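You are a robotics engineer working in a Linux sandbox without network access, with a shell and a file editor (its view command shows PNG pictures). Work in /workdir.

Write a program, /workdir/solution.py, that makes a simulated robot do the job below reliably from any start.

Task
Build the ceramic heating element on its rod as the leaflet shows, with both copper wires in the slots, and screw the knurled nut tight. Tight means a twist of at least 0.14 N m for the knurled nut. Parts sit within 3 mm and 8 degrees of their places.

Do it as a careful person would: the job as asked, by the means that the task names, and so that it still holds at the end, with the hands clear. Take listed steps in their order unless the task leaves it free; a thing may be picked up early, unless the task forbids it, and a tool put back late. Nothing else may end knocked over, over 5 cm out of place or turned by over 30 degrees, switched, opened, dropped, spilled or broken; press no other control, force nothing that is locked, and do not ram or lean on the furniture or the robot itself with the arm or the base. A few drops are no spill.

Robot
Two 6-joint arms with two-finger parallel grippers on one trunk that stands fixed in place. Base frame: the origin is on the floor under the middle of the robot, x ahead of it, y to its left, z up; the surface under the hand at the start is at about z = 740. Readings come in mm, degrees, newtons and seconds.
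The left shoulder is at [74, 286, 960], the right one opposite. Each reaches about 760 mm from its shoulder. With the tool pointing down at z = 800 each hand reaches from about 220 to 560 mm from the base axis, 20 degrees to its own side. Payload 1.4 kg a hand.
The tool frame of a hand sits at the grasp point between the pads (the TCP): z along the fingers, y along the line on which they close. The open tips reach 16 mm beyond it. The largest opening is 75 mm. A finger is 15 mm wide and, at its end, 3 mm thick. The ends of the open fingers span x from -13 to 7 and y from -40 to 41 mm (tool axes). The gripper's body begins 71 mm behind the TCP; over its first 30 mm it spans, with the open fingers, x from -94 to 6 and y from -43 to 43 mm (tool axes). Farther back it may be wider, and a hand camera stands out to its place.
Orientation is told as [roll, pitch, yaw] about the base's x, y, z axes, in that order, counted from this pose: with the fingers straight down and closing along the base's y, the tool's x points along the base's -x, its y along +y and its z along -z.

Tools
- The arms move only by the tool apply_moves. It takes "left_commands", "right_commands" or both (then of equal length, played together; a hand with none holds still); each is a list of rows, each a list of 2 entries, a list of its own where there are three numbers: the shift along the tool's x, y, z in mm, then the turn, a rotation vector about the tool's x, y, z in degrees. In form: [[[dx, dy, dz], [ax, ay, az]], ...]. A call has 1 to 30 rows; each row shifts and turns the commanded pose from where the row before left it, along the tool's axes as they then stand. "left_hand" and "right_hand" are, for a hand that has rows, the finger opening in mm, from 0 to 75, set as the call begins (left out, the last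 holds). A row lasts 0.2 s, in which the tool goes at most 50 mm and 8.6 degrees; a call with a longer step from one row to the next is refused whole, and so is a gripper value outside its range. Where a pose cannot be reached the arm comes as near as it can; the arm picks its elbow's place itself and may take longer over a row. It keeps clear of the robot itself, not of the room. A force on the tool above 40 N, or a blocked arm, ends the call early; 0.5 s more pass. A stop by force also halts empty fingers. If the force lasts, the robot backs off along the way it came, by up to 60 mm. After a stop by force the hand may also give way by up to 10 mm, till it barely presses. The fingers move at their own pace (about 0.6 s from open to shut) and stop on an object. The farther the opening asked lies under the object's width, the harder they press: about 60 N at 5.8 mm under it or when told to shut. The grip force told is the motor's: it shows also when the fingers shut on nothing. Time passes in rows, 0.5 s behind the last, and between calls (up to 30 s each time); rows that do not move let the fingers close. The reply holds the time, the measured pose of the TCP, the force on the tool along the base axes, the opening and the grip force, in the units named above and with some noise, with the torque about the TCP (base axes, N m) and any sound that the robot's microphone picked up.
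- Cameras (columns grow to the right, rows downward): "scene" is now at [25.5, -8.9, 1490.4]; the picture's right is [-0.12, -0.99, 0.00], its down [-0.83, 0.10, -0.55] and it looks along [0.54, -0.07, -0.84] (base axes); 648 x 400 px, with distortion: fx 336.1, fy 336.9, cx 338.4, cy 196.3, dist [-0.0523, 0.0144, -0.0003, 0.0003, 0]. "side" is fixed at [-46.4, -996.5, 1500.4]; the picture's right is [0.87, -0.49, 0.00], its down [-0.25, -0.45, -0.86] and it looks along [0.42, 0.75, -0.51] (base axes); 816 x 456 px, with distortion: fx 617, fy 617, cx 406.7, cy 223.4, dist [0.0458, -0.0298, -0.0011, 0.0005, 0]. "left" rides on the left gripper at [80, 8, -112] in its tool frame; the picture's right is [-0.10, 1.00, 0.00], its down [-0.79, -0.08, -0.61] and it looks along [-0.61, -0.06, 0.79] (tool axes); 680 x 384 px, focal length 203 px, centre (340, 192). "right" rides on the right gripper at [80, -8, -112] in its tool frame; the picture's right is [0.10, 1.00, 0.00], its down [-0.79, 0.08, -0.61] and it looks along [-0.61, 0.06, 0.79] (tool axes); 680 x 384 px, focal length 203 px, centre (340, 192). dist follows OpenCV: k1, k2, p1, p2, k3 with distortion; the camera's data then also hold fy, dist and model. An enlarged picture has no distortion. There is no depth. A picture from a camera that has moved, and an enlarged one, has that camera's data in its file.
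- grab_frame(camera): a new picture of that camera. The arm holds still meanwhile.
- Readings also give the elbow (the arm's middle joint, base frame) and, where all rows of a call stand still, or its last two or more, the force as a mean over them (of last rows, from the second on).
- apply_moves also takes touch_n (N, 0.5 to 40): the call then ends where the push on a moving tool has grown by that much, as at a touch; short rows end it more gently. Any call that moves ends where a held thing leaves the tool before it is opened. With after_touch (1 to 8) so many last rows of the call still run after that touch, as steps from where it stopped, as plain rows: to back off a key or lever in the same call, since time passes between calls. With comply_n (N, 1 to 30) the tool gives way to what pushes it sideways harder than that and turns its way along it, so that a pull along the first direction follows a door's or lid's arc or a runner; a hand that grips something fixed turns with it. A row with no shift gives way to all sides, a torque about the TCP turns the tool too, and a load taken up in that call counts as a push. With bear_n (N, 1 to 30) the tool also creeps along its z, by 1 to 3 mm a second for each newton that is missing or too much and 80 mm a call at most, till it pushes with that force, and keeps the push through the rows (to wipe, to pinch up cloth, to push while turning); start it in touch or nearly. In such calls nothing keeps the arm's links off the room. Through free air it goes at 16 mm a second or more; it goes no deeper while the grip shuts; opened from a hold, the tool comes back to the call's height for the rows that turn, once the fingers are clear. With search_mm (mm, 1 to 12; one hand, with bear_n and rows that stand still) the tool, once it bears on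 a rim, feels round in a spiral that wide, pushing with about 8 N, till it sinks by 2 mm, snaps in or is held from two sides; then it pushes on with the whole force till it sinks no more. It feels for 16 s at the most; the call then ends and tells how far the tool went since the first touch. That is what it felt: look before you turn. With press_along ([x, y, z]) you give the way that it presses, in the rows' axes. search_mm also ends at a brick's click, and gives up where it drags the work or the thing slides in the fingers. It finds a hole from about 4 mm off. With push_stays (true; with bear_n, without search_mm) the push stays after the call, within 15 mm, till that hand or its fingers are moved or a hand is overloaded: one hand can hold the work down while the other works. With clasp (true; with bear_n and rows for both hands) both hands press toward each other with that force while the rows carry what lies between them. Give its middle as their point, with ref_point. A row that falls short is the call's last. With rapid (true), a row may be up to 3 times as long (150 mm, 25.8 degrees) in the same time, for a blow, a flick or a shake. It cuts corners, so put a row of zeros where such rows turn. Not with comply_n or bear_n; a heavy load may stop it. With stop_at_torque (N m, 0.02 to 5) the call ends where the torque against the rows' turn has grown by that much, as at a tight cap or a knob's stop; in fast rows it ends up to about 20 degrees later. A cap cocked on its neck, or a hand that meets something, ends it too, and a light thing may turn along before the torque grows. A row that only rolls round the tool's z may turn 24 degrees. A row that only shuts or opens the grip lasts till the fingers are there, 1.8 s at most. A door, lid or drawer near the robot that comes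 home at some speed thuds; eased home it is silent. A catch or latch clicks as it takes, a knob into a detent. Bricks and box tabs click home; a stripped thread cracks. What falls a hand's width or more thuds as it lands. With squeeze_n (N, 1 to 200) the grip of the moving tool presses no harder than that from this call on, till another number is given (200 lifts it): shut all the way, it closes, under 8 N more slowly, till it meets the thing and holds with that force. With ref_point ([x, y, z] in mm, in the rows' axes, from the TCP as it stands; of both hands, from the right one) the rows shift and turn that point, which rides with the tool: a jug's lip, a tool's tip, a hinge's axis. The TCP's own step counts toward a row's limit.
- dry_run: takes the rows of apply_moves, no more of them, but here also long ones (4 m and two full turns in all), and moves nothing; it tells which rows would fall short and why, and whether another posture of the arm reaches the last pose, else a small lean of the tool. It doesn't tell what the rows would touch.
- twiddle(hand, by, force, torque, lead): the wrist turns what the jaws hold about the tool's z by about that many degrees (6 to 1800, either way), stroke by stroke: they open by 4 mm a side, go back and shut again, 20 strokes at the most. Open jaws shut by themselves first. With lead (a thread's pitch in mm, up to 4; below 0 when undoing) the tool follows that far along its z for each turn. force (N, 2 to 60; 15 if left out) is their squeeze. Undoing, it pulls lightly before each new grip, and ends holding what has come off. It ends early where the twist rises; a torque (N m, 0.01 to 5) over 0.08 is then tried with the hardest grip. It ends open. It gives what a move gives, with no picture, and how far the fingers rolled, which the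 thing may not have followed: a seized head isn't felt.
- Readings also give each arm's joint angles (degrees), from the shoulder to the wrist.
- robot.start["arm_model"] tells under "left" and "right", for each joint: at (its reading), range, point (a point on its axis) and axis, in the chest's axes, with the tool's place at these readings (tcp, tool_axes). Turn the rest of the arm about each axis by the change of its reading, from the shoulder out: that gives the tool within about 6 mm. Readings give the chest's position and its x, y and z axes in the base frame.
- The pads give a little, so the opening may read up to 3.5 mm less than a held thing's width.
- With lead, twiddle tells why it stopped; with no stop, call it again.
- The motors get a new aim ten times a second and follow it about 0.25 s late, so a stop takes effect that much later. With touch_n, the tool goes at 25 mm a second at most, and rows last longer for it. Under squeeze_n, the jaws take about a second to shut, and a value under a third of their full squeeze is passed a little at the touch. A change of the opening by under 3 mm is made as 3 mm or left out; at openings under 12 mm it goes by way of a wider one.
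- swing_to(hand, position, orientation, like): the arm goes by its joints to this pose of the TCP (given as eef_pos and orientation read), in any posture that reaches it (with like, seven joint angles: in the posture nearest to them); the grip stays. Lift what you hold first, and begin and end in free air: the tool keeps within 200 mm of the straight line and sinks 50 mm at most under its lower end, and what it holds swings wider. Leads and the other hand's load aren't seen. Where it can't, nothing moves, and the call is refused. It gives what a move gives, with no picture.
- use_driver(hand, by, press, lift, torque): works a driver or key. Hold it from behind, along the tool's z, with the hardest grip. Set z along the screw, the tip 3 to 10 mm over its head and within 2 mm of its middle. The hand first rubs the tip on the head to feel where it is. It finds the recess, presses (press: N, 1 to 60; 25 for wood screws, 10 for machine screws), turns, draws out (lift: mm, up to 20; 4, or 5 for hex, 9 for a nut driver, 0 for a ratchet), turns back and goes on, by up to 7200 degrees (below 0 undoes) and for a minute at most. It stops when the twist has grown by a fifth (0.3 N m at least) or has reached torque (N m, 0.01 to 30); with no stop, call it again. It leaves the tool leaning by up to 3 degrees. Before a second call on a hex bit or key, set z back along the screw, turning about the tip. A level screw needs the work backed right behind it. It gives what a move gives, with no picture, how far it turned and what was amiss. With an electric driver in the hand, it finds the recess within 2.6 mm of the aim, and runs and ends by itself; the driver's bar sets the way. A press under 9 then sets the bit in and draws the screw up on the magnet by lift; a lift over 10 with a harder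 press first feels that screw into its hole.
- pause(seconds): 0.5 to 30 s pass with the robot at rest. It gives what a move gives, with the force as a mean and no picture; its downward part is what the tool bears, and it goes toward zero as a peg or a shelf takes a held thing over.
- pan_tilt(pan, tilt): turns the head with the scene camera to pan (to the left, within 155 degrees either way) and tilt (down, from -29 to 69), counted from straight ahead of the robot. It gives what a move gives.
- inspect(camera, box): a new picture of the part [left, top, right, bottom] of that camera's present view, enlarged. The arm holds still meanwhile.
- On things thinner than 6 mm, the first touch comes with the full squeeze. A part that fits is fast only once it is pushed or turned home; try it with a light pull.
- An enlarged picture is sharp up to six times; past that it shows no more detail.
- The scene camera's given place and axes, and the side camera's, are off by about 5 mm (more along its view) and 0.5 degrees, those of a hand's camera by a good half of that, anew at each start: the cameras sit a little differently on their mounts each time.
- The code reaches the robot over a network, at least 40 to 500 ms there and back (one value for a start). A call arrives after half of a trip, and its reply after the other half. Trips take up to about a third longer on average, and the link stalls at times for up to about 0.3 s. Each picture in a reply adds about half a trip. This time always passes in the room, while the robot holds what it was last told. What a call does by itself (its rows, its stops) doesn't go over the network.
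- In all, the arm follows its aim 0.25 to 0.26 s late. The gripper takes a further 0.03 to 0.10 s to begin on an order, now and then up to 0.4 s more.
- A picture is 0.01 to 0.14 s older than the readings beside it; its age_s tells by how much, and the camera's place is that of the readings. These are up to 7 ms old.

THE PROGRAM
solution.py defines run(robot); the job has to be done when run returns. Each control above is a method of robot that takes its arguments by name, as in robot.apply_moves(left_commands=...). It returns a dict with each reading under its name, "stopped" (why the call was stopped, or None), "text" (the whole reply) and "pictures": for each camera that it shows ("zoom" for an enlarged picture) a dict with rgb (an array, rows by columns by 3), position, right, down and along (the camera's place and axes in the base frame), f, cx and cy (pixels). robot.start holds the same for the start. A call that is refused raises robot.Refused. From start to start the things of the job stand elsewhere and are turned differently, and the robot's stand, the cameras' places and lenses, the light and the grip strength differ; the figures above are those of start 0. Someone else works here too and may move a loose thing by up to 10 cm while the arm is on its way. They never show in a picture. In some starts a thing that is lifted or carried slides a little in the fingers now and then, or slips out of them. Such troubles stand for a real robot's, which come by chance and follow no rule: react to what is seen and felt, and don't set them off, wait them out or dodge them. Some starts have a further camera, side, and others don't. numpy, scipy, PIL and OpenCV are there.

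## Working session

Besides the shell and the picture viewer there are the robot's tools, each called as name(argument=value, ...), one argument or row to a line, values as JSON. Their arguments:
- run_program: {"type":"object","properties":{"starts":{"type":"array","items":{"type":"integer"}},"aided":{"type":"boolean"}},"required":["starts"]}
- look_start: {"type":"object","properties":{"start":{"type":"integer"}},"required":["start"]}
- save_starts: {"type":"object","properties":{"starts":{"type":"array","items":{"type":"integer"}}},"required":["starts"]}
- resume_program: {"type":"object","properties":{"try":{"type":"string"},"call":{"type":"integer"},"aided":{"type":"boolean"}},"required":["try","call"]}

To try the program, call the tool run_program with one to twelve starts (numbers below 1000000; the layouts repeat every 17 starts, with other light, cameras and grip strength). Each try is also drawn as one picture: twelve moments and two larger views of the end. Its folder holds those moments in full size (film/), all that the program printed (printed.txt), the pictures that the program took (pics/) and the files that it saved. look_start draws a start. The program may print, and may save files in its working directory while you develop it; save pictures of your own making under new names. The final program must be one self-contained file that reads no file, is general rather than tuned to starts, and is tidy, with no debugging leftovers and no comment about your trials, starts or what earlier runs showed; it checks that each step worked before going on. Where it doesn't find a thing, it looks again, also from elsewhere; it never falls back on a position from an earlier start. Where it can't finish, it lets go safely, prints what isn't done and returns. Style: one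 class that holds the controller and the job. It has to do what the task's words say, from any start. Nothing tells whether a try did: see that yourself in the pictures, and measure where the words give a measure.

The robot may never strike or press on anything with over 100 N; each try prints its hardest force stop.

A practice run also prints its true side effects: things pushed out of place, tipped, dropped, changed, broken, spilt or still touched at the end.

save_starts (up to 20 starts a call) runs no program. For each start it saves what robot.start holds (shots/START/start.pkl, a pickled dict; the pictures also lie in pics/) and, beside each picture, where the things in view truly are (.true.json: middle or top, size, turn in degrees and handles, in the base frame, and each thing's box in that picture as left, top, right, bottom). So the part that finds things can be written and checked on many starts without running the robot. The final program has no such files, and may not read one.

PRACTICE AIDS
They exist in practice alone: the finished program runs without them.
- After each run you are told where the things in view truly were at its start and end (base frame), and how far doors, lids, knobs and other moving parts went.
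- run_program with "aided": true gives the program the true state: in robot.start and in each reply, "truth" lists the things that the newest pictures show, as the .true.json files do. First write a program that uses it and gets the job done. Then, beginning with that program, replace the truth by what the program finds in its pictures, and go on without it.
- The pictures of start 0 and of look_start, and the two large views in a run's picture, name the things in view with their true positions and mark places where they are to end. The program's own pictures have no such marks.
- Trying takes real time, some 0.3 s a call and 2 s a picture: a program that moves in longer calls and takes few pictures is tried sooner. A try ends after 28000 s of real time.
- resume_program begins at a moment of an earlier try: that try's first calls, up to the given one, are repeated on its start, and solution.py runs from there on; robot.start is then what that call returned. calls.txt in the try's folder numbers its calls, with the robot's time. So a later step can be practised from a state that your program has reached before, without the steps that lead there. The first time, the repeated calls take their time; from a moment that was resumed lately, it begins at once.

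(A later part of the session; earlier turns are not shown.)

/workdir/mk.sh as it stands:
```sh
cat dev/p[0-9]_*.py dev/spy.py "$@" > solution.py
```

```bash
cd /workdir && cat dev/p6_stack.py
```

```text
    # ------------------------------------------------------------ choosing a grasp

    def hover(self, head, kind, gap):
        """Pose of a part whose underside is `gap` mm above the rod's tip."""
        return head @ frame(UP * (gap + kind.height / 2))

    def threading_options(self, hand, kind, grips):
        """For each pose of the part in the tool: its best turn on the rod, and the cost of that."""
        holds = np.linalg.inv(np.reshape(grips, (-1, 4, 4)))
        facing = self.outward(hand, self.head[:3, 3]) + 30 * (kind is NUT)
        yaws = np.degrees(np.arctan2(holds[:, 1, 2], holds[:, 0, 2])) + heading(self.head[:3, 0])
        turns = 180 * np.round((facing - yaws) / 180) if kind.slots else wrapped(facing - yaws)
        holds = np.array([spin(degrees) for degrees in turns]) @ holds
        room = np.min([solve(self.arms[hand], self.hover(self.head, kind, gap) @ holds)[1]
                       for gap in (30, -bare_rod(self.stacked))], 0)
        lean = np.degrees(np.arccos(np.clip(-holds[:, 2, 2], -1, 1)))
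        roll = np.degrees(np.arcsin(np.clip(np.abs(holds[:, 2, 1]), 0, 1)))
        cost = strain(room) + np.abs(lean - 46) / 8 + roll / 8
        if kind.slots:
            slant = np.abs(wrapped(yaws - heading(self.head[:3, 1]), 180))
            cost += np.interp(slant, [0, 20, 32, 45, 52, 58], [0.8, 0, 0, 1.5, 4, 9], right=np.inf)
        fits = (room > 1) & (lean > 27) & (lean < 65) & (roll < 20) & (holds[:, 2, 0] < 0)
        return turns, np.where(fits, cost, np.inf)

    def free_spot(self, hand, ignore):
        """A place on the board that has room round it and suits the hand."""
        spots = place(self.head, [(x, y, -HEAD_HEIGHT) for x in range(-220, 221, 20) for y in range(-80, 81, 20)])
        shoulder = self.arms[hand].points[0] * [1, 1, 0]
        lanes = spots[:, None] + unit(shoulder - spots * [1, 1, 0])[:, None] * np.array([[0], [60], [120]])
        room = np.min([length(lanes[..., :2] - top[:2]) - radius for top, radius in self.columns(ignore)], 0)
        room = (room + [0, 15, 15]).min(1)
        return spots[np.argmax(np.minimum(room, 75) - 0.15 * length(spots[:, :2] - shoulder[:2] - [430, 0]))]

    def resting_options(self, hand, kind, grips, ignore=None):
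        """For each pose of the part in the tool: the best tool pose to set it down from, and its cost.

        Best is upright, or so near it that it rocks upright, with the slots across the arm's way;
        else on its side, with its top toward the arm.
        """
        spot, rock = self.free_spot(hand, ignore), 12 if kind is NUT else 28
        outward = self.outward(hand, spot)
        owners, poses, costs = [], [], []
        for number, grip in enumerate(grips):
            upright = np.degrees(np.arctan2(-grip[0, 2], -grip[2, 2]))
            for tilt, yaw in product((0, 90, 180, 270), outward + np.arange(-90, 91, 15)):
                lean = wrapped(upright + tilt)
                askew = 0 if tilt % 180 else np.clip(np.clip(lean, -25, 50) - lean, -rock, rock)
                if not -52 < lean + askew < 60:
                    continue
                axes = tool_axes(yaw, lean + askew)
                part = frame(axes=axes) @ grip
                if tilt % 180:
                    astray = abs(wrapped(heading(-part[:3, 2]) - outward, 180 if kind.flips else 360))
                    costs.append(10 + np.interp(astray, [30, 90, 180], [0, 6, 30]))
                else:
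                    astray = kind.slots * abs(wrapped(heading(part[:3, 1]) - outward, 180))
                    costs.append(np.interp(astray, [25, 60, 90], [0, 2, 8]) + 40 * (tilt > 0 and not kind.flips))
                poses.append(frame(spot + UP * extent(kind, part)[1] - part[:3, 3], axes))
                owners.append(number)
        poses, owners = np.array(poses), np.array(owners)
        tips, body, _ = self.clearance(poses, 2 * kind.radius + 14, ignore)
        room = np.minimum(solve(self.arms[hand], poses)[1], solve(self.arms[hand], frame(45 * UP) @ poses)[1])
        costs = costs + strain(room) + 50 * (room < 3)
        costs += np.maximum(0, 12 - body) / 2 + np.maximum(0, -tips)
        best = [np.argmin(np.where(owners == number, costs, np.inf)) for number in range(len(grips))]
        return poses[best], costs[best]

    def grasps(self, hand, part):
        """Tool poses that pinch the part across its axis without touching anything else, and their costs."""
        kind, axis = part.kind, part.pose[:3, 2]
        middle = place(part.pose, kind.waist * UP)
        poses, costs = [], []
        for yaw, lean in product(self.outward(hand, middle) + np.arange(-90, 91, 6), (0, 12, 24, 34, 42, 46, 50, 55)):
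            level = tool_axes(yaw, lean)
            across = np.cross(axis, level[:, 2])
            across = unit(across) * np.sign(across @ level[:, 1]) if length(across) > 0.15 else level[:, 1]
            if abs(across @ axis) < 0.05 and abs(across[2]) < 0.65:
                axes = np.c_[np.cross(across, level[:, 2]), across, level[:, 2]]
                poses += [frame(middle - axes @ point, axes) for point in GRIP_POINTS]
                costs += [2 * abs(across[2]) + shallow for shallow in (0.0, 0.5, 2.5)]
        poses, costs = np.array(poses), np.array(costs)
        tips, body, around = self.clearance(poses, 2 * kind.radius + 18, part)
        room = np.minimum(*(solve(self.arms[hand], [above(pose, rise) for pose in poses])[1] for rise in (0, 45)))
        sight = middle + ((poses @ self.mounts[hand])[:, None, :3, 3] - middle) * np.array([[0.3], [0.5], [0.7]])
        screened = np.maximum(0, 8 - self.distances(sight + 5 * UP, part).min(1))
        costs += strain(room) + np.maximum(0, 16 - body) / 3 + 2 * np.maximum(0, 2 - tips)
        costs += np.maximum(0, 20 - around) / 5 + screened / 3
        for failed in self.failed_grasps:
            if length(failed.tool[:3, 3] - middle) < 30:
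                costs += 3 * (poses[:, :3, 2] @ failed.tool[:3, 2] > 0.95) + 2 * (failed.hand == hand)
        usable = (tips > -1.5) & (body > 5) & (room > 0)
        return poses[usable], costs[usable]

    def plans(self, part):
        """Ways to take the part: `direct` ones lead on to the rod, the others to a better place to lie."""
        found = []
        grasps = {hand: self.grasps(hand, part) for hand in HANDS}
        for direct, (hand, (poses, costs)) in product((True, False), grasps.items()):
            if not len(poses) or not direct and any(plan.direct and plan.cost < REGRASP_COST for plan in found):
                continue
            for lie in [part.pose, part.pose @ FLIP][:1 + (direct and part.kind.flips)]:
                grips = np.linalg.inv(poses) @ lie
                after = (self.threading_options(hand, part.kind, grips)[1] if direct
                         else self.resting_options(hand, part.kind, grips, part)[1] + REGRASP_COST)
                found += [Record(part=part, hand=hand, lie=lie, tool=tool, cost=cost, direct=direct)
                          for tool, cost in zip(poses, costs + after) if cost < 60]
        return found

    def choose_plan(self, kind):
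        """The cheapest way to take a part of this kind that the arm can really follow."""
        plans = [plan for part in self.loose if part.kind is kind for plan in self.plans(part)]
        if not plans:
            raise RuntimeError(f"no {kind.name} that can be grasped is in sight")
        refused = []
        for plan in sorted(plans, key=lambda option: option.cost):
            if all(hand != plan.hand or length(difference(plan.tool, tool)) > 12 for hand, tool in refused):
                if self.can_reach(plan.hand, self.raised(plan.hand, plan.tool, self.head[2, 3]), plan.tool):
                    return plan
                refused.append((plan.hand, plan.tool))
        raise RuntimeError(f"the {kind.name} is out of reach")

    # ------------------------------------------------------------ picking and setting down

    def find(self, hand, kind, expected, reach, span, doubt, unsure=False):
        """Find a part near its expected pose with a hand camera. If `unsure`, try its look-alike poses too."""
        view = self.look(hand, expected[:3, 3], span)
        fit = locate(view, kind.model, [expected], reach, doubt)
        fit = outdo(view, kind, fit, doubt) if unsure else fit
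        self.note_sight(hand, kind, expected, reach, view, fit)
        if fit.score < SEEN:
            raise RuntimeError(f"the {kind.name} is not where it was")
        upright = expected if fit.pose[:3, 2] @ expected[:3, 2] > 0 else expected @ FLIP
        return Record(pose=keep_turn(kind, fit.pose, upright), view=view)

    def note_sight(self, *a): pass

    def go_to_part(self, kind):
        """Bring a hand over a part of this kind. Gives the plan, once the hand's camera bears it out, and the fit."""
        for _ in range(4):
            plan = self.choose_plan(kind)
            hand, part = plan.hand, plan.part
            self.failed_grasps.append(plan)
            self.park(other(hand))
            self.travel(hand, above(plan.tool, 45), 2 * kind.radius + 20)
            self.not_found.append(part)
            fit = self.find(hand, kind, plan.lie, 30, 95, (20, 5), unsure=True)
            self.not_found.pop()
            tool = fit.pose @ inverse(plan.lie) @ plan.tool
            room = solve(self.arms[hand], [tool, above(tool, 45)])[1].min()
            if length(difference(fit.pose, plan.lie)[3:]) < 14 and room > -3:
                return plan, fit
            part.pose = levelled(kind, nudged(fit.pose, UP * (part.pose[2, 3] - fit.pose[2, 3])))
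        raise RuntimeError(f"the hands find no hold on the {kind.name}")

    def pick(self, plan, fit):
        """Take a part up, and check that it came along."""
        hand, kind, hold = plan.hand, plan.part.kind, inverse(plan.lie) @ plan.tool
        self.move(hand, above(fit.pose @ hold, 36), above(fit.pose @ hold, 16), pace=12)
        self.approach(hand, above(fit.pose @ hold, 7))
        for _ in range(4):
            fit = self.find(hand, kind, fit.pose, 6, 55, (5, 2))
            error = difference(self.tool(hand), fit.pose @ hold)
            if length(error[:2]) < 2 and abs(error[2]) < 2:
                break
            self.settle(hand, fit.pose @ hold, 1.3, 1.4)
        else:
            if length(error[:3]) > 6:
                raise RuntimeError(f"the hand does not get to the {kind.name}")
        self.fingers(hand, 0, squeeze_n=40 if kind is WASHER else 22)
        self.load = Record(hand=hand, kind=kind, grip=inverse(fit.view.tool) @ fit.pose,
                           ground=fit.pose[2, 3] - plan.lie[2, 3])
        self.loose = [part for part in self.loose if part is not plan.part]
        self.move(hand, nudged(self.aim[hand], 55 * UP), pace=12)
        self.check_load()
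        self.failed_grasps.pop()

    def holds_load(self):
        return self.load is not None and self.gap(self.load.hand) > 2 * self.load.kind.radius - 8

    def check_load(self):
        """Measure anew how the part sits in the fingers."""
        hand, kind = self.load.hand, self.load.kind
        if not self.holds_load():
            raise RuntimeError(f"the {kind.name} is not in the fingers")
        view = self.look(hand, place(self.tool(hand), self.load.grip[:3, 3]), 58)
        expected = view.tool @ self.load.grip
        depth = 0.1 if kind is WASHER else 3  # the pads hide the washer's width, and with it its distance
        fit = locate(view, kind.model, [expected], 8, (5, 4, depth))
        if fit.score < SEEN + 0.1:
            pivoted = [nudged(expected, degrees=view.tool[:3, 1] * degrees) for degrees in range(-40, 41, 8)]
            wider = refine(view, kind.model, locate(view, kind.model, pivoted, 14, (8, 6, depth), 8).pose, (5, 4, depth))
            fit = wider if wider.score > fit.score + 0.05 else fit
        self.note_sight(hand, kind, expected, 8, view, fit)
        unmoved = length(difference(fit.pose, expected)[:3]) < 2
        if fit.score < SEEN - 0.14 * unmoved:
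            raise RuntimeError(f"the {kind.name} does not show in the fingers")
        self.load.grip = inverse(view.tool) @ keep_turn(kind, fit.pose, expected)

    def lower(self, hand, way, step):
        """Go down by `way` mm, or until the hand no longer follows. Tells whether it got there."""
        floor = self.tool(hand)[2, 3] - way
        while self.tool(hand)[2, 3] > floor + 2:
            before = self.tool(hand)[2, 3]
            drop = np.clip(before - floor, 5, step)
            self.move(hand, nudged(self.aim[hand], -drop * UP), pace=6)
            if before - self.tool(hand)[2, 3] < drop / 3:
                return False
        return True

    def release(self, hand, opening):
        self.fingers(hand, opening)
        self.load = None

    def set_down(self):
        """Put the held part on a free place of the board."""
        hand, kind = self.load.hand, self.load.kind
        tool = nudged(self.resting_options(hand, kind, [self.load.grip])[0][0], UP * self.load.ground)
        self.travel(hand, nudged(tool, 45 * UP))
        self.move(hand, nudged(tool, 18 * UP), pace=10)
        self.lower(hand, self.tool(hand)[2, 3] - tool[2, 3] + 7, 6)
        self.move(hand, nudged(self.aim[hand], 2 * UP))
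        self.release(hand, 2 * kind.radius + 14)
        self.move(hand, nudged(self.aim[hand], 55 * UP), pace=12)

    # ------------------------------------------------------------ threading

    def rod_view(self, hand, tip, shown, margin):
        """A picture of the top `shown` mm of the rod, in which the held part counts as a screen."""
        view = self.look(hand, tip - UP * shown / 2, shown + 2 * margin)
        if self.load is not None:
            view.screens = [(partial(inside, self.load.kind.model[0]), view.tool @ self.load.grip)]
        return view

    def sight_rod(self, hand, expected, reach):
        """Fit of the head's pose as the hand's camera has it."""
        model, doubt = stack_model(self.stacked), 4 if reach > 10 else 1
        view = self.rod_view(hand, expected[:3, 3], bare_rod(self.stacked) + 20 if self.stacked else 110, reach + 3)
        rolls = (-4, -2, 0, 2, 4) if reach > 10 else (0,)
        guesses = [nudged(expected, degrees=view.axes[2] * roll) for roll in rolls]
        fit = locate(view, model, guesses, reach, (8, doubt, max(12, reach / 2)), 6)
        guesses = [nudged(fit.pose, degrees=UP * yaw) for yaw in (doubt + 1) * np.linspace(-1.5, 1.5, 5)]
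        fit = max((locate(view, model, [guess], 2.5 * doubt, (6, 3), 1) for guess in guesses), key=score_of)
        fit = refine(view, model, fit.pose, (10, 6), (3, 2, 2, 2))
        self.note_rod(view, model, fit)
        return fit

    def sight_tip(self, hand, head):
        """The head's pose, made exact at the rod's tip from a close picture."""
        bare = bare_rod(self.stacked)
        view, model = self.rod_view(hand, head[:3, 3], min(bare, 40), 8), head_model(min(bare, 50))
        fit = locate(view, model, [head], 3, (3, 0.1, 0.1))
        self.note_rod(view, model, fit)
        return fit.pose if fit.score > 0.3 else head

    def note_rod(self, *a): pass

    def over_rod(self, head, gap):
        """The tool pose that holds the part's underside `gap` mm above the rod's tip."""
        turns, costs = self.threading_options(self.load.hand, self.load.kind, self.load.grip)
        if np.isinf(costs[0]):
            raise RuntimeError(f"the {self.load.kind.name} sits badly in the fingers")
        return self.hover(head, self.load.kind, gap) @ spin(turns[0]) @ inverse(self.load.grip)

    def underside(self, head):
        """Middle of the held part's underside, from the rod's tip."""
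        pose = inverse(head) @ self.tool(self.load.hand) @ self.load.grip
        return place(pose, -UP * self.load.kind.height / 2)

    def thread(self):
        """Bring the held part's hole over the rod's tip and on to it. Gives the head's pose as seen."""
        hand, head = self.load.hand, self.head
        self.travel(hand, self.over_rod(head, 32))
        for lift in (0, 12, 24):
            if lift:
                self.move(hand, self.over_rod(head, 32 + lift), pace=8)
            self.check_load()
            fit = self.sight_rod(hand, head, 24 + lift / 2)
            if fit.score > SEEN:
                break
        else:
            raise RuntimeError("the rod does not show")
        head = fit.pose
        for beyond in (-0.4, -1, 1, -2.5, 2.5, -4, 4):
            self.move(hand, self.over_rod(head, 19), pace=6)
            self.settle(hand, self.over_rod(head, 11), 1.8, 2.5)
            self.check_load()
            fit = self.sight_rod(hand, head, 5)
            head = self.sight_tip(hand, fit.pose if fit.score > SEEN else head)
            ahead = unit(self.tool(hand)[:3, 2] * [1, 1, 0])
            self.settle(hand, nudged(self.over_rod(head, 6), ahead * beyond), 0.6, 2.5)
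            if self.enter(head):
                return head
            self.move(hand, nudged(self.aim[hand], 20 * UP), pace=6)
        raise RuntimeError(f"the {self.load.kind.name} does not go on the rod")

    def enter(self, head):
        """Dip the held part on to the rod. False if it meets the tip instead."""
        hand, kind, before = self.load.hand, self.load.kind, self.load.grip
        for attempt in range(3):
            self.dip(hand, *((4, 0) if attempt else (self.underside(head)[2] + 7,)))
            if kind is NUT and attempt == 1:
                self.twist_load(-60)
            self.check_load()
            shift = difference(self.load.grip, before)
            if length(shift[:3]) > 3 or angle(self.load.grip[:3, 2], before[:3, 2]) > 7:
                return False
            if self.underside(head)[2] < -3.5 and (attempt or kind is not NUT):
                return length(self.underside(head)[:2]) < 6 + 4 * (kind is NUT)
        return False

    def twist_load(self, degrees):
        """Turn the held part about its own axis."""
        hand, part = self.load.hand, self.aim[self.load.hand] @ self.load.grip
        self.lead(hand, [pose @ inverse(self.load.grip) for pose in route([part, part @ spin(degrees)], 30)])

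    def slide_home(self, head):
        """Lower the threaded part over the wires to just above its seat."""
        hand, kind = self.load.hand, self.load.kind
        if kind.slots:
            self.lower(hand, self.underside(head)[2] + WIRE_DROP - 6, 30)
            self.lower(hand, self.underside(head)[2] + WIRE_DROP + 10, 10)
            for degrees in (7, -14, 21, -28, 0):
                if self.underside(head)[2] < -WIRE_DROP - 4:
                    break
                if not degrees:
                    raise RuntimeError(f"the {kind.name}'s slots do not meet the wires")
                self.twist_load(degrees)
        tool = inverse(head) @ self.tool(hand)
        fingertip = place(tool, [7, 0, 16])[2]
        to_seat = min(self.underside(head)[2], fingertip) + bare_rod(self.stacked) - 3
        to_palm = fingertip + 87 / -tool[2, 2] - 12
        self.lower(hand, min(to_seat, to_palm), 30)

    def withdraw(self, hand):
        """Draw the open fingers back from the rod."""
        back = -unit(self.tool(hand)[:3, 2] * [1, 1, 0])
        self.move(hand, nudged(self.aim[hand], 45 * back + 20 * UP), pace=15)

    def mount(self, kind):
        """Put a part of this kind on the rod, or else where it can be grasped better."""
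        if not any(part.kind is kind for part in self.loose):
            self.survey(kind)
        plan, fit = self.go_to_part(kind)
        self.pick(plan, fit)
        if not plan.direct:
            self.set_down()
            return
        head = self.thread()
        if kind is not NUT:
            self.slide_home(head)
        self.release(plan.hand, 2 * kind.radius + 25)
        self.withdraw(plan.hand)
        self.shift_arm(plan.hand, (self.head[:3, 3] - head[:3, 3]) / 2)
```

```bash
cd /workdir && cat dev/p7_nut.py dev/p9_run.py dev/spy.py dev/full.py dev/ed.py
```

```text
    # ------------------------------------------------------------ screwing the nut down

    def sight_nut(self, hand):
        """How far the open hand is from its place round the nut, and the gap that is left under the nut."""
        fit = self.find(hand, NUT, self.tool(hand) @ inverse(NUT_HOLD), 12, 70, (5, 3))
        seated = (NUT.height + DISC.height) / 2 + WASHER.height
        disc = locate(fit.view, COVERED_DISC, [fit.pose @ frame(-UP * (seated + 3))], 6, (5, 2))
        error = difference(fit.view.tool @ inverse(NUT_HOLD), fit.pose) * [1, 1, 1, 1, 1, 0]
        return Record(pose=fit.pose, error=error, gap=place(inverse(disc.pose), fit.pose[:3, 3])[2] - seated)

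    def arc_to(self, hand, end):
        """Tool poses that swing the hand round the nut to `end`, a commanded pose of the nut."""
        return [pose @ NUT_HOLD for pose in route([self.aim[hand] @ inverse(NUT_HOLD), end], 30)]

    def twist(self, hand):
        return self.readings[hand + "_moment"][2]

    def feel_twist(self, hand, end, friction):
        """Turn the nut in small steps until it resists enough. Gives the twist that was reached."""
        self.fingers(hand, 0, squeeze_n=50)
        start, most = self.aim[hand] @ inverse(NUT_HOLD), 0.0
        way = difference(end, start)
        for share in np.linspace(0, 1, 25)[1:]:
            self.lead(hand, [nudged(start, way[:3] * share, way[3:] * share) @ NUT_HOLD] * 2)
            most = max(most, self.twist(hand) - friction)
            if most > TIGHT_TWIST:
                break
        return most

    def tighten(self, attempt):
        """Screw the nut down stroke by stroke, letting go in between, until it is seated and tight."""
        tip = self.head[:3, 3]
        hand = sorted(HANDS, key=lambda side: length(tip - self.arms[side].points[0]))[attempt % 2]
        nut = frame(tip - 3 * UP) @ spin(self.outward(hand, tip) + NUT_STROKE / 2)
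        self.park(other(hand))
        self.travel(hand, nudged(nut @ NUT_HOLD, 45 * UP), 46)
        nut = self.find(hand, NUT, nut, 24, 85, (20, 5)).pose
        self.move(hand, nudged(nut @ NUT_HOLD, 35 * UP), nudged(nut @ NUT_HOLD, 12 * UP), pace=10)
        self.settle(hand, nut @ NUT_HOLD, 2, 2)
        start = self.aim[hand] @ inverse(NUT_HOLD)
        end = start @ spin(-NUT_STROKE)
        self.lead(hand, self.arc_to(hand, end))
        frictions, gaps, stopped, twist = [self.twist(hand)], [], None, 0.0
        for _ in range(60):
            seen = self.sight_nut(hand)
            gaps.append(seen.gap)
            if twist > TIGHT_TWIST and seen.gap < 2.2:
                self.tight = True
                self.withdraw(hand)
                return
            stalled = len(gaps) > 6 and gaps[-7] - gaps[-1] < 0.5
            if len(gaps) > 14 and gaps[-15] - gaps[-1] < 0.5:
                break
            if not stopped and twist < TIGHT_TWIST:
                end = nudged(end, -0.7 * seen.error[:3], -0.5 * seen.error[3:])
            start = self.return_to(hand, start)
            if stopped or stalled or seen.gap < 1.2:
                stopped, twist = None, self.feel_twist(hand, end, np.median(frictions))
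            else:
                self.fingers(hand, 0, squeeze_n=20)
                stopped, twist = self.follow(hand, self.arc_to(hand, end), stop_at_torque=0.2), 0.0
                frictions.append(self.twist(hand))
            self.fingers(hand, 46)
        raise RuntimeError("the nut does not get tight")

    def return_to(self, hand, start):
        """Swing the open hand back round the nut and centre it there. Gives a better `start` for the next time."""
        self.lead(hand, self.arc_to(hand, start))
        seen = self.sight_nut(hand)
        if length(seen.error[:2]) > 3.5 or abs(seen.error[2]) > 2.5:
            self.settle(hand, seen.pose @ NUT_HOLD, 2, 1.8)
        return nudged(start, -0.7 * seen.error[:3], -0.5 * seen.error[3:])

    # ------------------------------------------------------------ the job

    def let_go(self):
        """Get the hands up out of the work, and put down what they hold."""
        tip = self.head[:3, 3]
        self.call("pause", seconds=1)
        if not self.holds_load():
            self.load = None
        for hand in HANDS:
            if self.load is None or self.load.hand != hand:
                self.fingers(hand, np.clip(self.gap(hand), 50, 75))
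            here = self.tool(hand)[:3, 3]
            height = tip[2] + 35 if length(here[:2] - tip[:2]) < 50 else TABLE_HEIGHT + 80
            if here[2] < height:
                self.follow(hand, route([self.aim[hand], nudged(self.aim[hand], UP * (height - here[2]))], 10))
        if self.load is not None:
            self.set_down()

    def step(self, attempt):
        """Try the next step of the leaflet, and see whether it worked."""
        stage = self.stacked
        if self.load is not None:
            self.let_go()
        try:
            if stage < len(ORDER):
                self.mount(ORDER[stage])
            else:
                self.tighten(attempt)
        except (RuntimeError, self.robot.Refused) as setback:
            print("Setback:", setback)
            self.let_go()
        self.stacked = min(stage, len(ORDER) - 1)
        if self.is_on_rod(ORDER[self.stacked]):
            self.stacked += 1
        else:
            self.loose, self.tight = [], False

    def work(self):
        self.find_head()
        self.survey(ORDER[0])
        for hand in HANDS:
            self.align(hand)
        attempts = [0] * (len(ORDER) + 1)
        while not self.tight and attempts[self.stacked] < ATTEMPTS:
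            attempts[self.stacked] += 1
            try:
                self.step(attempts[self.stacked] - 1)
            except (RuntimeError, self.robot.Refused) as setback:
                print("Setback:", setback)

    def report(self):
        if self.tight:
            print("The element is built and its nut is tight.")
        else:
            undone = [f"put on the {kind.name}" for kind in ORDER[self.stacked:]] + ["tighten the nut"]
            print("Not done: " + ", ".join(undone) + ".")


def run(robot):
    job = Job(robot)
    try:
        job.work()
    except RuntimeError as problem:
        print("Stopped:", problem)
    job.report()


# ================================================================ development harness
import pickle, builtins, time, traceback
np.set_printoptions(precision=2, suppress=True, linewidth=220)
_out = open('out.txt', 'w')
def print(*a, **k): builtins.print(*a, **k, file=_out); _out.flush()
LOG = []; TRUTH = {}; CUR = Record(t=0)
class Spy:
    def __init__(s, robot):
        s._r = robot; s.start = robot.start; s.Refused = robot.Refused; s.note('start', {}, robot.start)
    def note(s, name, k, r):
        LOG.append((name, k, {a: b for a, b in r.items() if a != 'pictures'},
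                    {c: {a: (b if a != 'rgb' else cv2.imencode('.jpg', b[..., ::-1], [1, 96, cv2.IMWRITE_JPEG_SAMPLING_FACTOR, cv2.IMWRITE_JPEG_SAMPLING_FACTOR_444])[1]) for a, b in p.items()} for c, p in r.get('pictures', {}).items()}))
        CUR.t = r.get('t', CUR.t)
        if r.get('stopped'): print('  !! stopped', len(LOG) - 1, name, r['stopped'])
        txt = r.get('text', '')
        for line in txt.split('\n'):
            if 'sound' in line.lower() or 'hear' in line.lower(): print('  !! sound', len(LOG) - 1, line)
        for n in {t['name'] for t in r.get('truth', [])}: TRUTH[n] = [t for t in r['truth'] if t['name'] == n]
    def __getattr__(s, name):
        def f(**k):
            r = getattr(s._r, name)(**k); s.note(name, k, r); return r
        return f
def truth(name, near=None):
    L = TRUTH.get(name, [])
    if near is not None and L: L = [min(L, key=lambda t: length(np.array(t['centre']) - near))]
    return [(*map(int, t['centre']), int(t['yaw']), t['tilt']) for t in L]
def overlay(view, *mp):
    im = (255 * (view.rgb[..., ::-1] / view.rgb.max()) ** .7).astype(np.uint8).copy()
    for m, pose in mp:
        for q in outline(view, m, pose)[1]: cv2.circle(im, tuple(np.round(q * 16).astype(int)), 10, (0, 255, 0), -1, cv2.LINE_AA, 4)
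    return im[::-1, ::-1].copy() if view.axes[1, 2] > 0 else im
def pic(name, view, *mp): cv2.imwrite(f'v{len(LOG) - 1:04d}_{name}.jpg', overlay(view, *mp))
def say(*a): print(f'[{len(LOG) - 1} {CUR.t:.0f}s]', *a)
def save(): pickle.dump(LOG, open('log.pkl', 'wb'))
class Dev(Job):
    def show(s,h,tag=''):
        r=s.readings; say(tag,h[0],s.tool(h)[:3,3],'err',difference(s.tool(h),s.aim[h]),'F',r[h+'_force'],'M',r[h+'_moment'],'gap',r[h+'_finger_gap'],r[h+'_finger_force'])
    def look(s,*a):
        s.view=super().look(*a); return s.view
    def note_sight(s,hand,kind,expected,reach,view,f):
        pic(kind.name[-4:].strip(),view,(kind.model,f.pose))
        say('sight',hand[0],kind.name[-6:],reach,'sc %.2f ag %.2f'%(f.score,sweep(view,kind.model,f.pose,0,1).score),difference(keep_turn(kind,f.pose,expected),expected).round(1),'grip',place(inverse(view.tool),f.pose[:3,3]).round(1),'gap',s.gap(hand),truth(kind.name,f.pose[:3,3]))
    def note_rod(s,view,model,fit):
        pic('rod',view,(model,fit.pose)); say('  rod fit',round(fit.score,2),difference(fit.pose,s.head).round(1))
    def note_fit(s,view,part,spot):
        if part.score>.4: pic('fit'+part.kind.name[-3:],view,(part.kind.model,part.pose)); say('  found',part.kind.name,round(part.score,2),part.pose[:3,3].round(),'tilt',round(angle(part.pose[:3,2],UP)),truth(part.kind.name,part.pose[:3,3]))
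    def note_seat(s,view,fit,seat,offset):
        pic('seat',view,(fit.kind.model,fit.pose)); say('SEAT',fit.kind.name,round(fit.score,2),'off',round(offset,1),difference(fit.pose,seat).round(1),truth(fit.kind.name,seat[:3,3]),truth('element head'))
    def shift_arm(s,hand,d):
        super().shift_arm(hand,d); say('ALIGN',hand,d.round(1),s.arms[hand].offset.round(1))
    def survey(s,k):
        super().survey(k); say('SURVEY',[(p.kind.name[-4:],*p.pose[:3,3].round().astype(int).tolist()) for p in s.loose])
    def sight_tip(s,hand,*a):
        h=super().sight_tip(hand,*a)
        P=s.view.tool@s.load.grip; T=truth(s.load.kind.name,P[:3,3]); TH=truth('element head')
        rel=s.head[:3,:3]@place(inverse(h),P[:3,3]); z=heading(s.tool(hand)[:3,2])
        say('  tip moved',difference(h,a[0])[:3].round(1),*(('az',round(z),'err(fwd,left,up)',(turn([0,0,-z])@(rel-(np.array(T[0][:3])-TH[0][:3]-[0,0,81]))).round(1),TH[0]) if T and TH else ()))
        return h
    def enter(s,head):
        ok=super().enter(head); say('ENTER',s.load.kind.name,ok,s.underside(head).round(1)); return ok
    def lower(s,hand,*a):
        ok=super().lower(hand,*a); say('  lower',np.round(a,1),ok,s.tool(hand)[:3,3].round(1),'lag',round(s.tool(hand)[2,3]-s.aim[hand][2,3],1),s.readings[hand+'_force']); return ok
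    def twist_load(s,d):
        say('  twist load',d); super().twist_load(d)
    def set_down(s):
        say('SET DOWN'); super().set_down()
    def settle(s,hand,*a):
        n=len(LOG); ok=super().settle(hand,*a); say('  settle',len(LOG)-n,ok,difference(s.tool(hand),a[0]).round(1)); return ok
    def choose_plan(s,kind):
        t=time.time(); p=super().choose_plan(kind); T=p.tool
        say('PLAN',kind.name,p.lie[:3,3].round(),p.hand,'direct' if p.direct else 'REGRASP','yaw',round(heading(T[:3,2])),'lean',round(angle(T[:3,2],-UP)),'cost',round(p.cost,1),(inverse(T)@p.lie)[:3,3].round(),round(time.time()-t,1)); return p
    def sight_nut(s,hand):
        n=super().sight_nut(hand); say('  nut',n.error.round(1),'gap',round(n.gap,2),'Mz',s.twist(hand)); return n
    def feel_twist(s,hand,end,fr):
        n=len(LOG); t=super().feel_twist(hand,end,fr); say('TWIST',round(t,2),'friction',fr,[e[2][hand+'_moment'][2] for e in LOG[n:]]); return t
    def step(s,attempt):
        s.snap(); say('STEP',s.stacked,attempt); super().step(attempt)
    def snap(s):
        d={k:v for k,v in s.__dict__.items() if k not in('robot','view')}
        d['readings']={k:v for k,v in d['readings'].items() if k!='pictures'}
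        d['lenses']={k:Record(**{a:b for a,b in v.__dict__.items() if a!='rgb'}) for k,v in d['lenses'].items()}
        if s.first_overview: d['first_overview']=Record(**dict(s.first_overview.__dict__,rgb=cv2.imencode('.jpg',s.first_overview.rgb.round().astype(np.uint8),[1,95])[1]))
        pickle.dump(d,open(f'state_{len(LOG)-1:04d}.pkl','wb'))
    def fingerpic(s,h,tag,span=55):
        T=s.tool(h); v=s.look(h,place(T,[3,0,10]),span); im=(255*(v.rgb[...,::-1]/v.rgb.max())**.6).astype(np.uint8).copy()
        cv2.imwrite(f'v{len(LOG)-1:04d}_{tag}.jpg',im[::-1,::-1]); return v
def restored(robot,blob):
    import base64,zlib
    s=Dev.__new__(Dev); s.__dict__.update(pickle.loads(zlib.decompress(base64.b64decode(blob)))); s.robot=Spy(robot)
    K={k.name:k for k in ORDER}
    if s.first_overview: s.first_overview.rgb=cv2.imdecode(s.first_overview.rgb,1).astype(np.float32)
    for p in s.loose+s.not_found+[f.part for f in s.failed_grasps]+[s.load]*bool(s.load): p.kind=K[p.kind.name]
    return s
def finish(s,f):
    try: f()
    except Exception: print(traceback.format_exc())
    s.report(); say('END'); save()
def run(robot):
    s=Dev(Spy(robot)); finish(s,s.work)
def edit(p,*pairs):
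    s=open(p).read()
    for a,b in pairs:
        assert s.count(a)==1,(p,a,s.count(a))
        s=s.replace(a,b)
    open(p,'w').write(s)
```

```bash
cd /workdir && sh mk.sh dev/full.py && python3 -c "import solution"; nproc; free -g
```

```text
2
               total        used        free      shared  buff/cache   available
Mem:               3           0           3           0           0           3
Swap:              0           0           0
```

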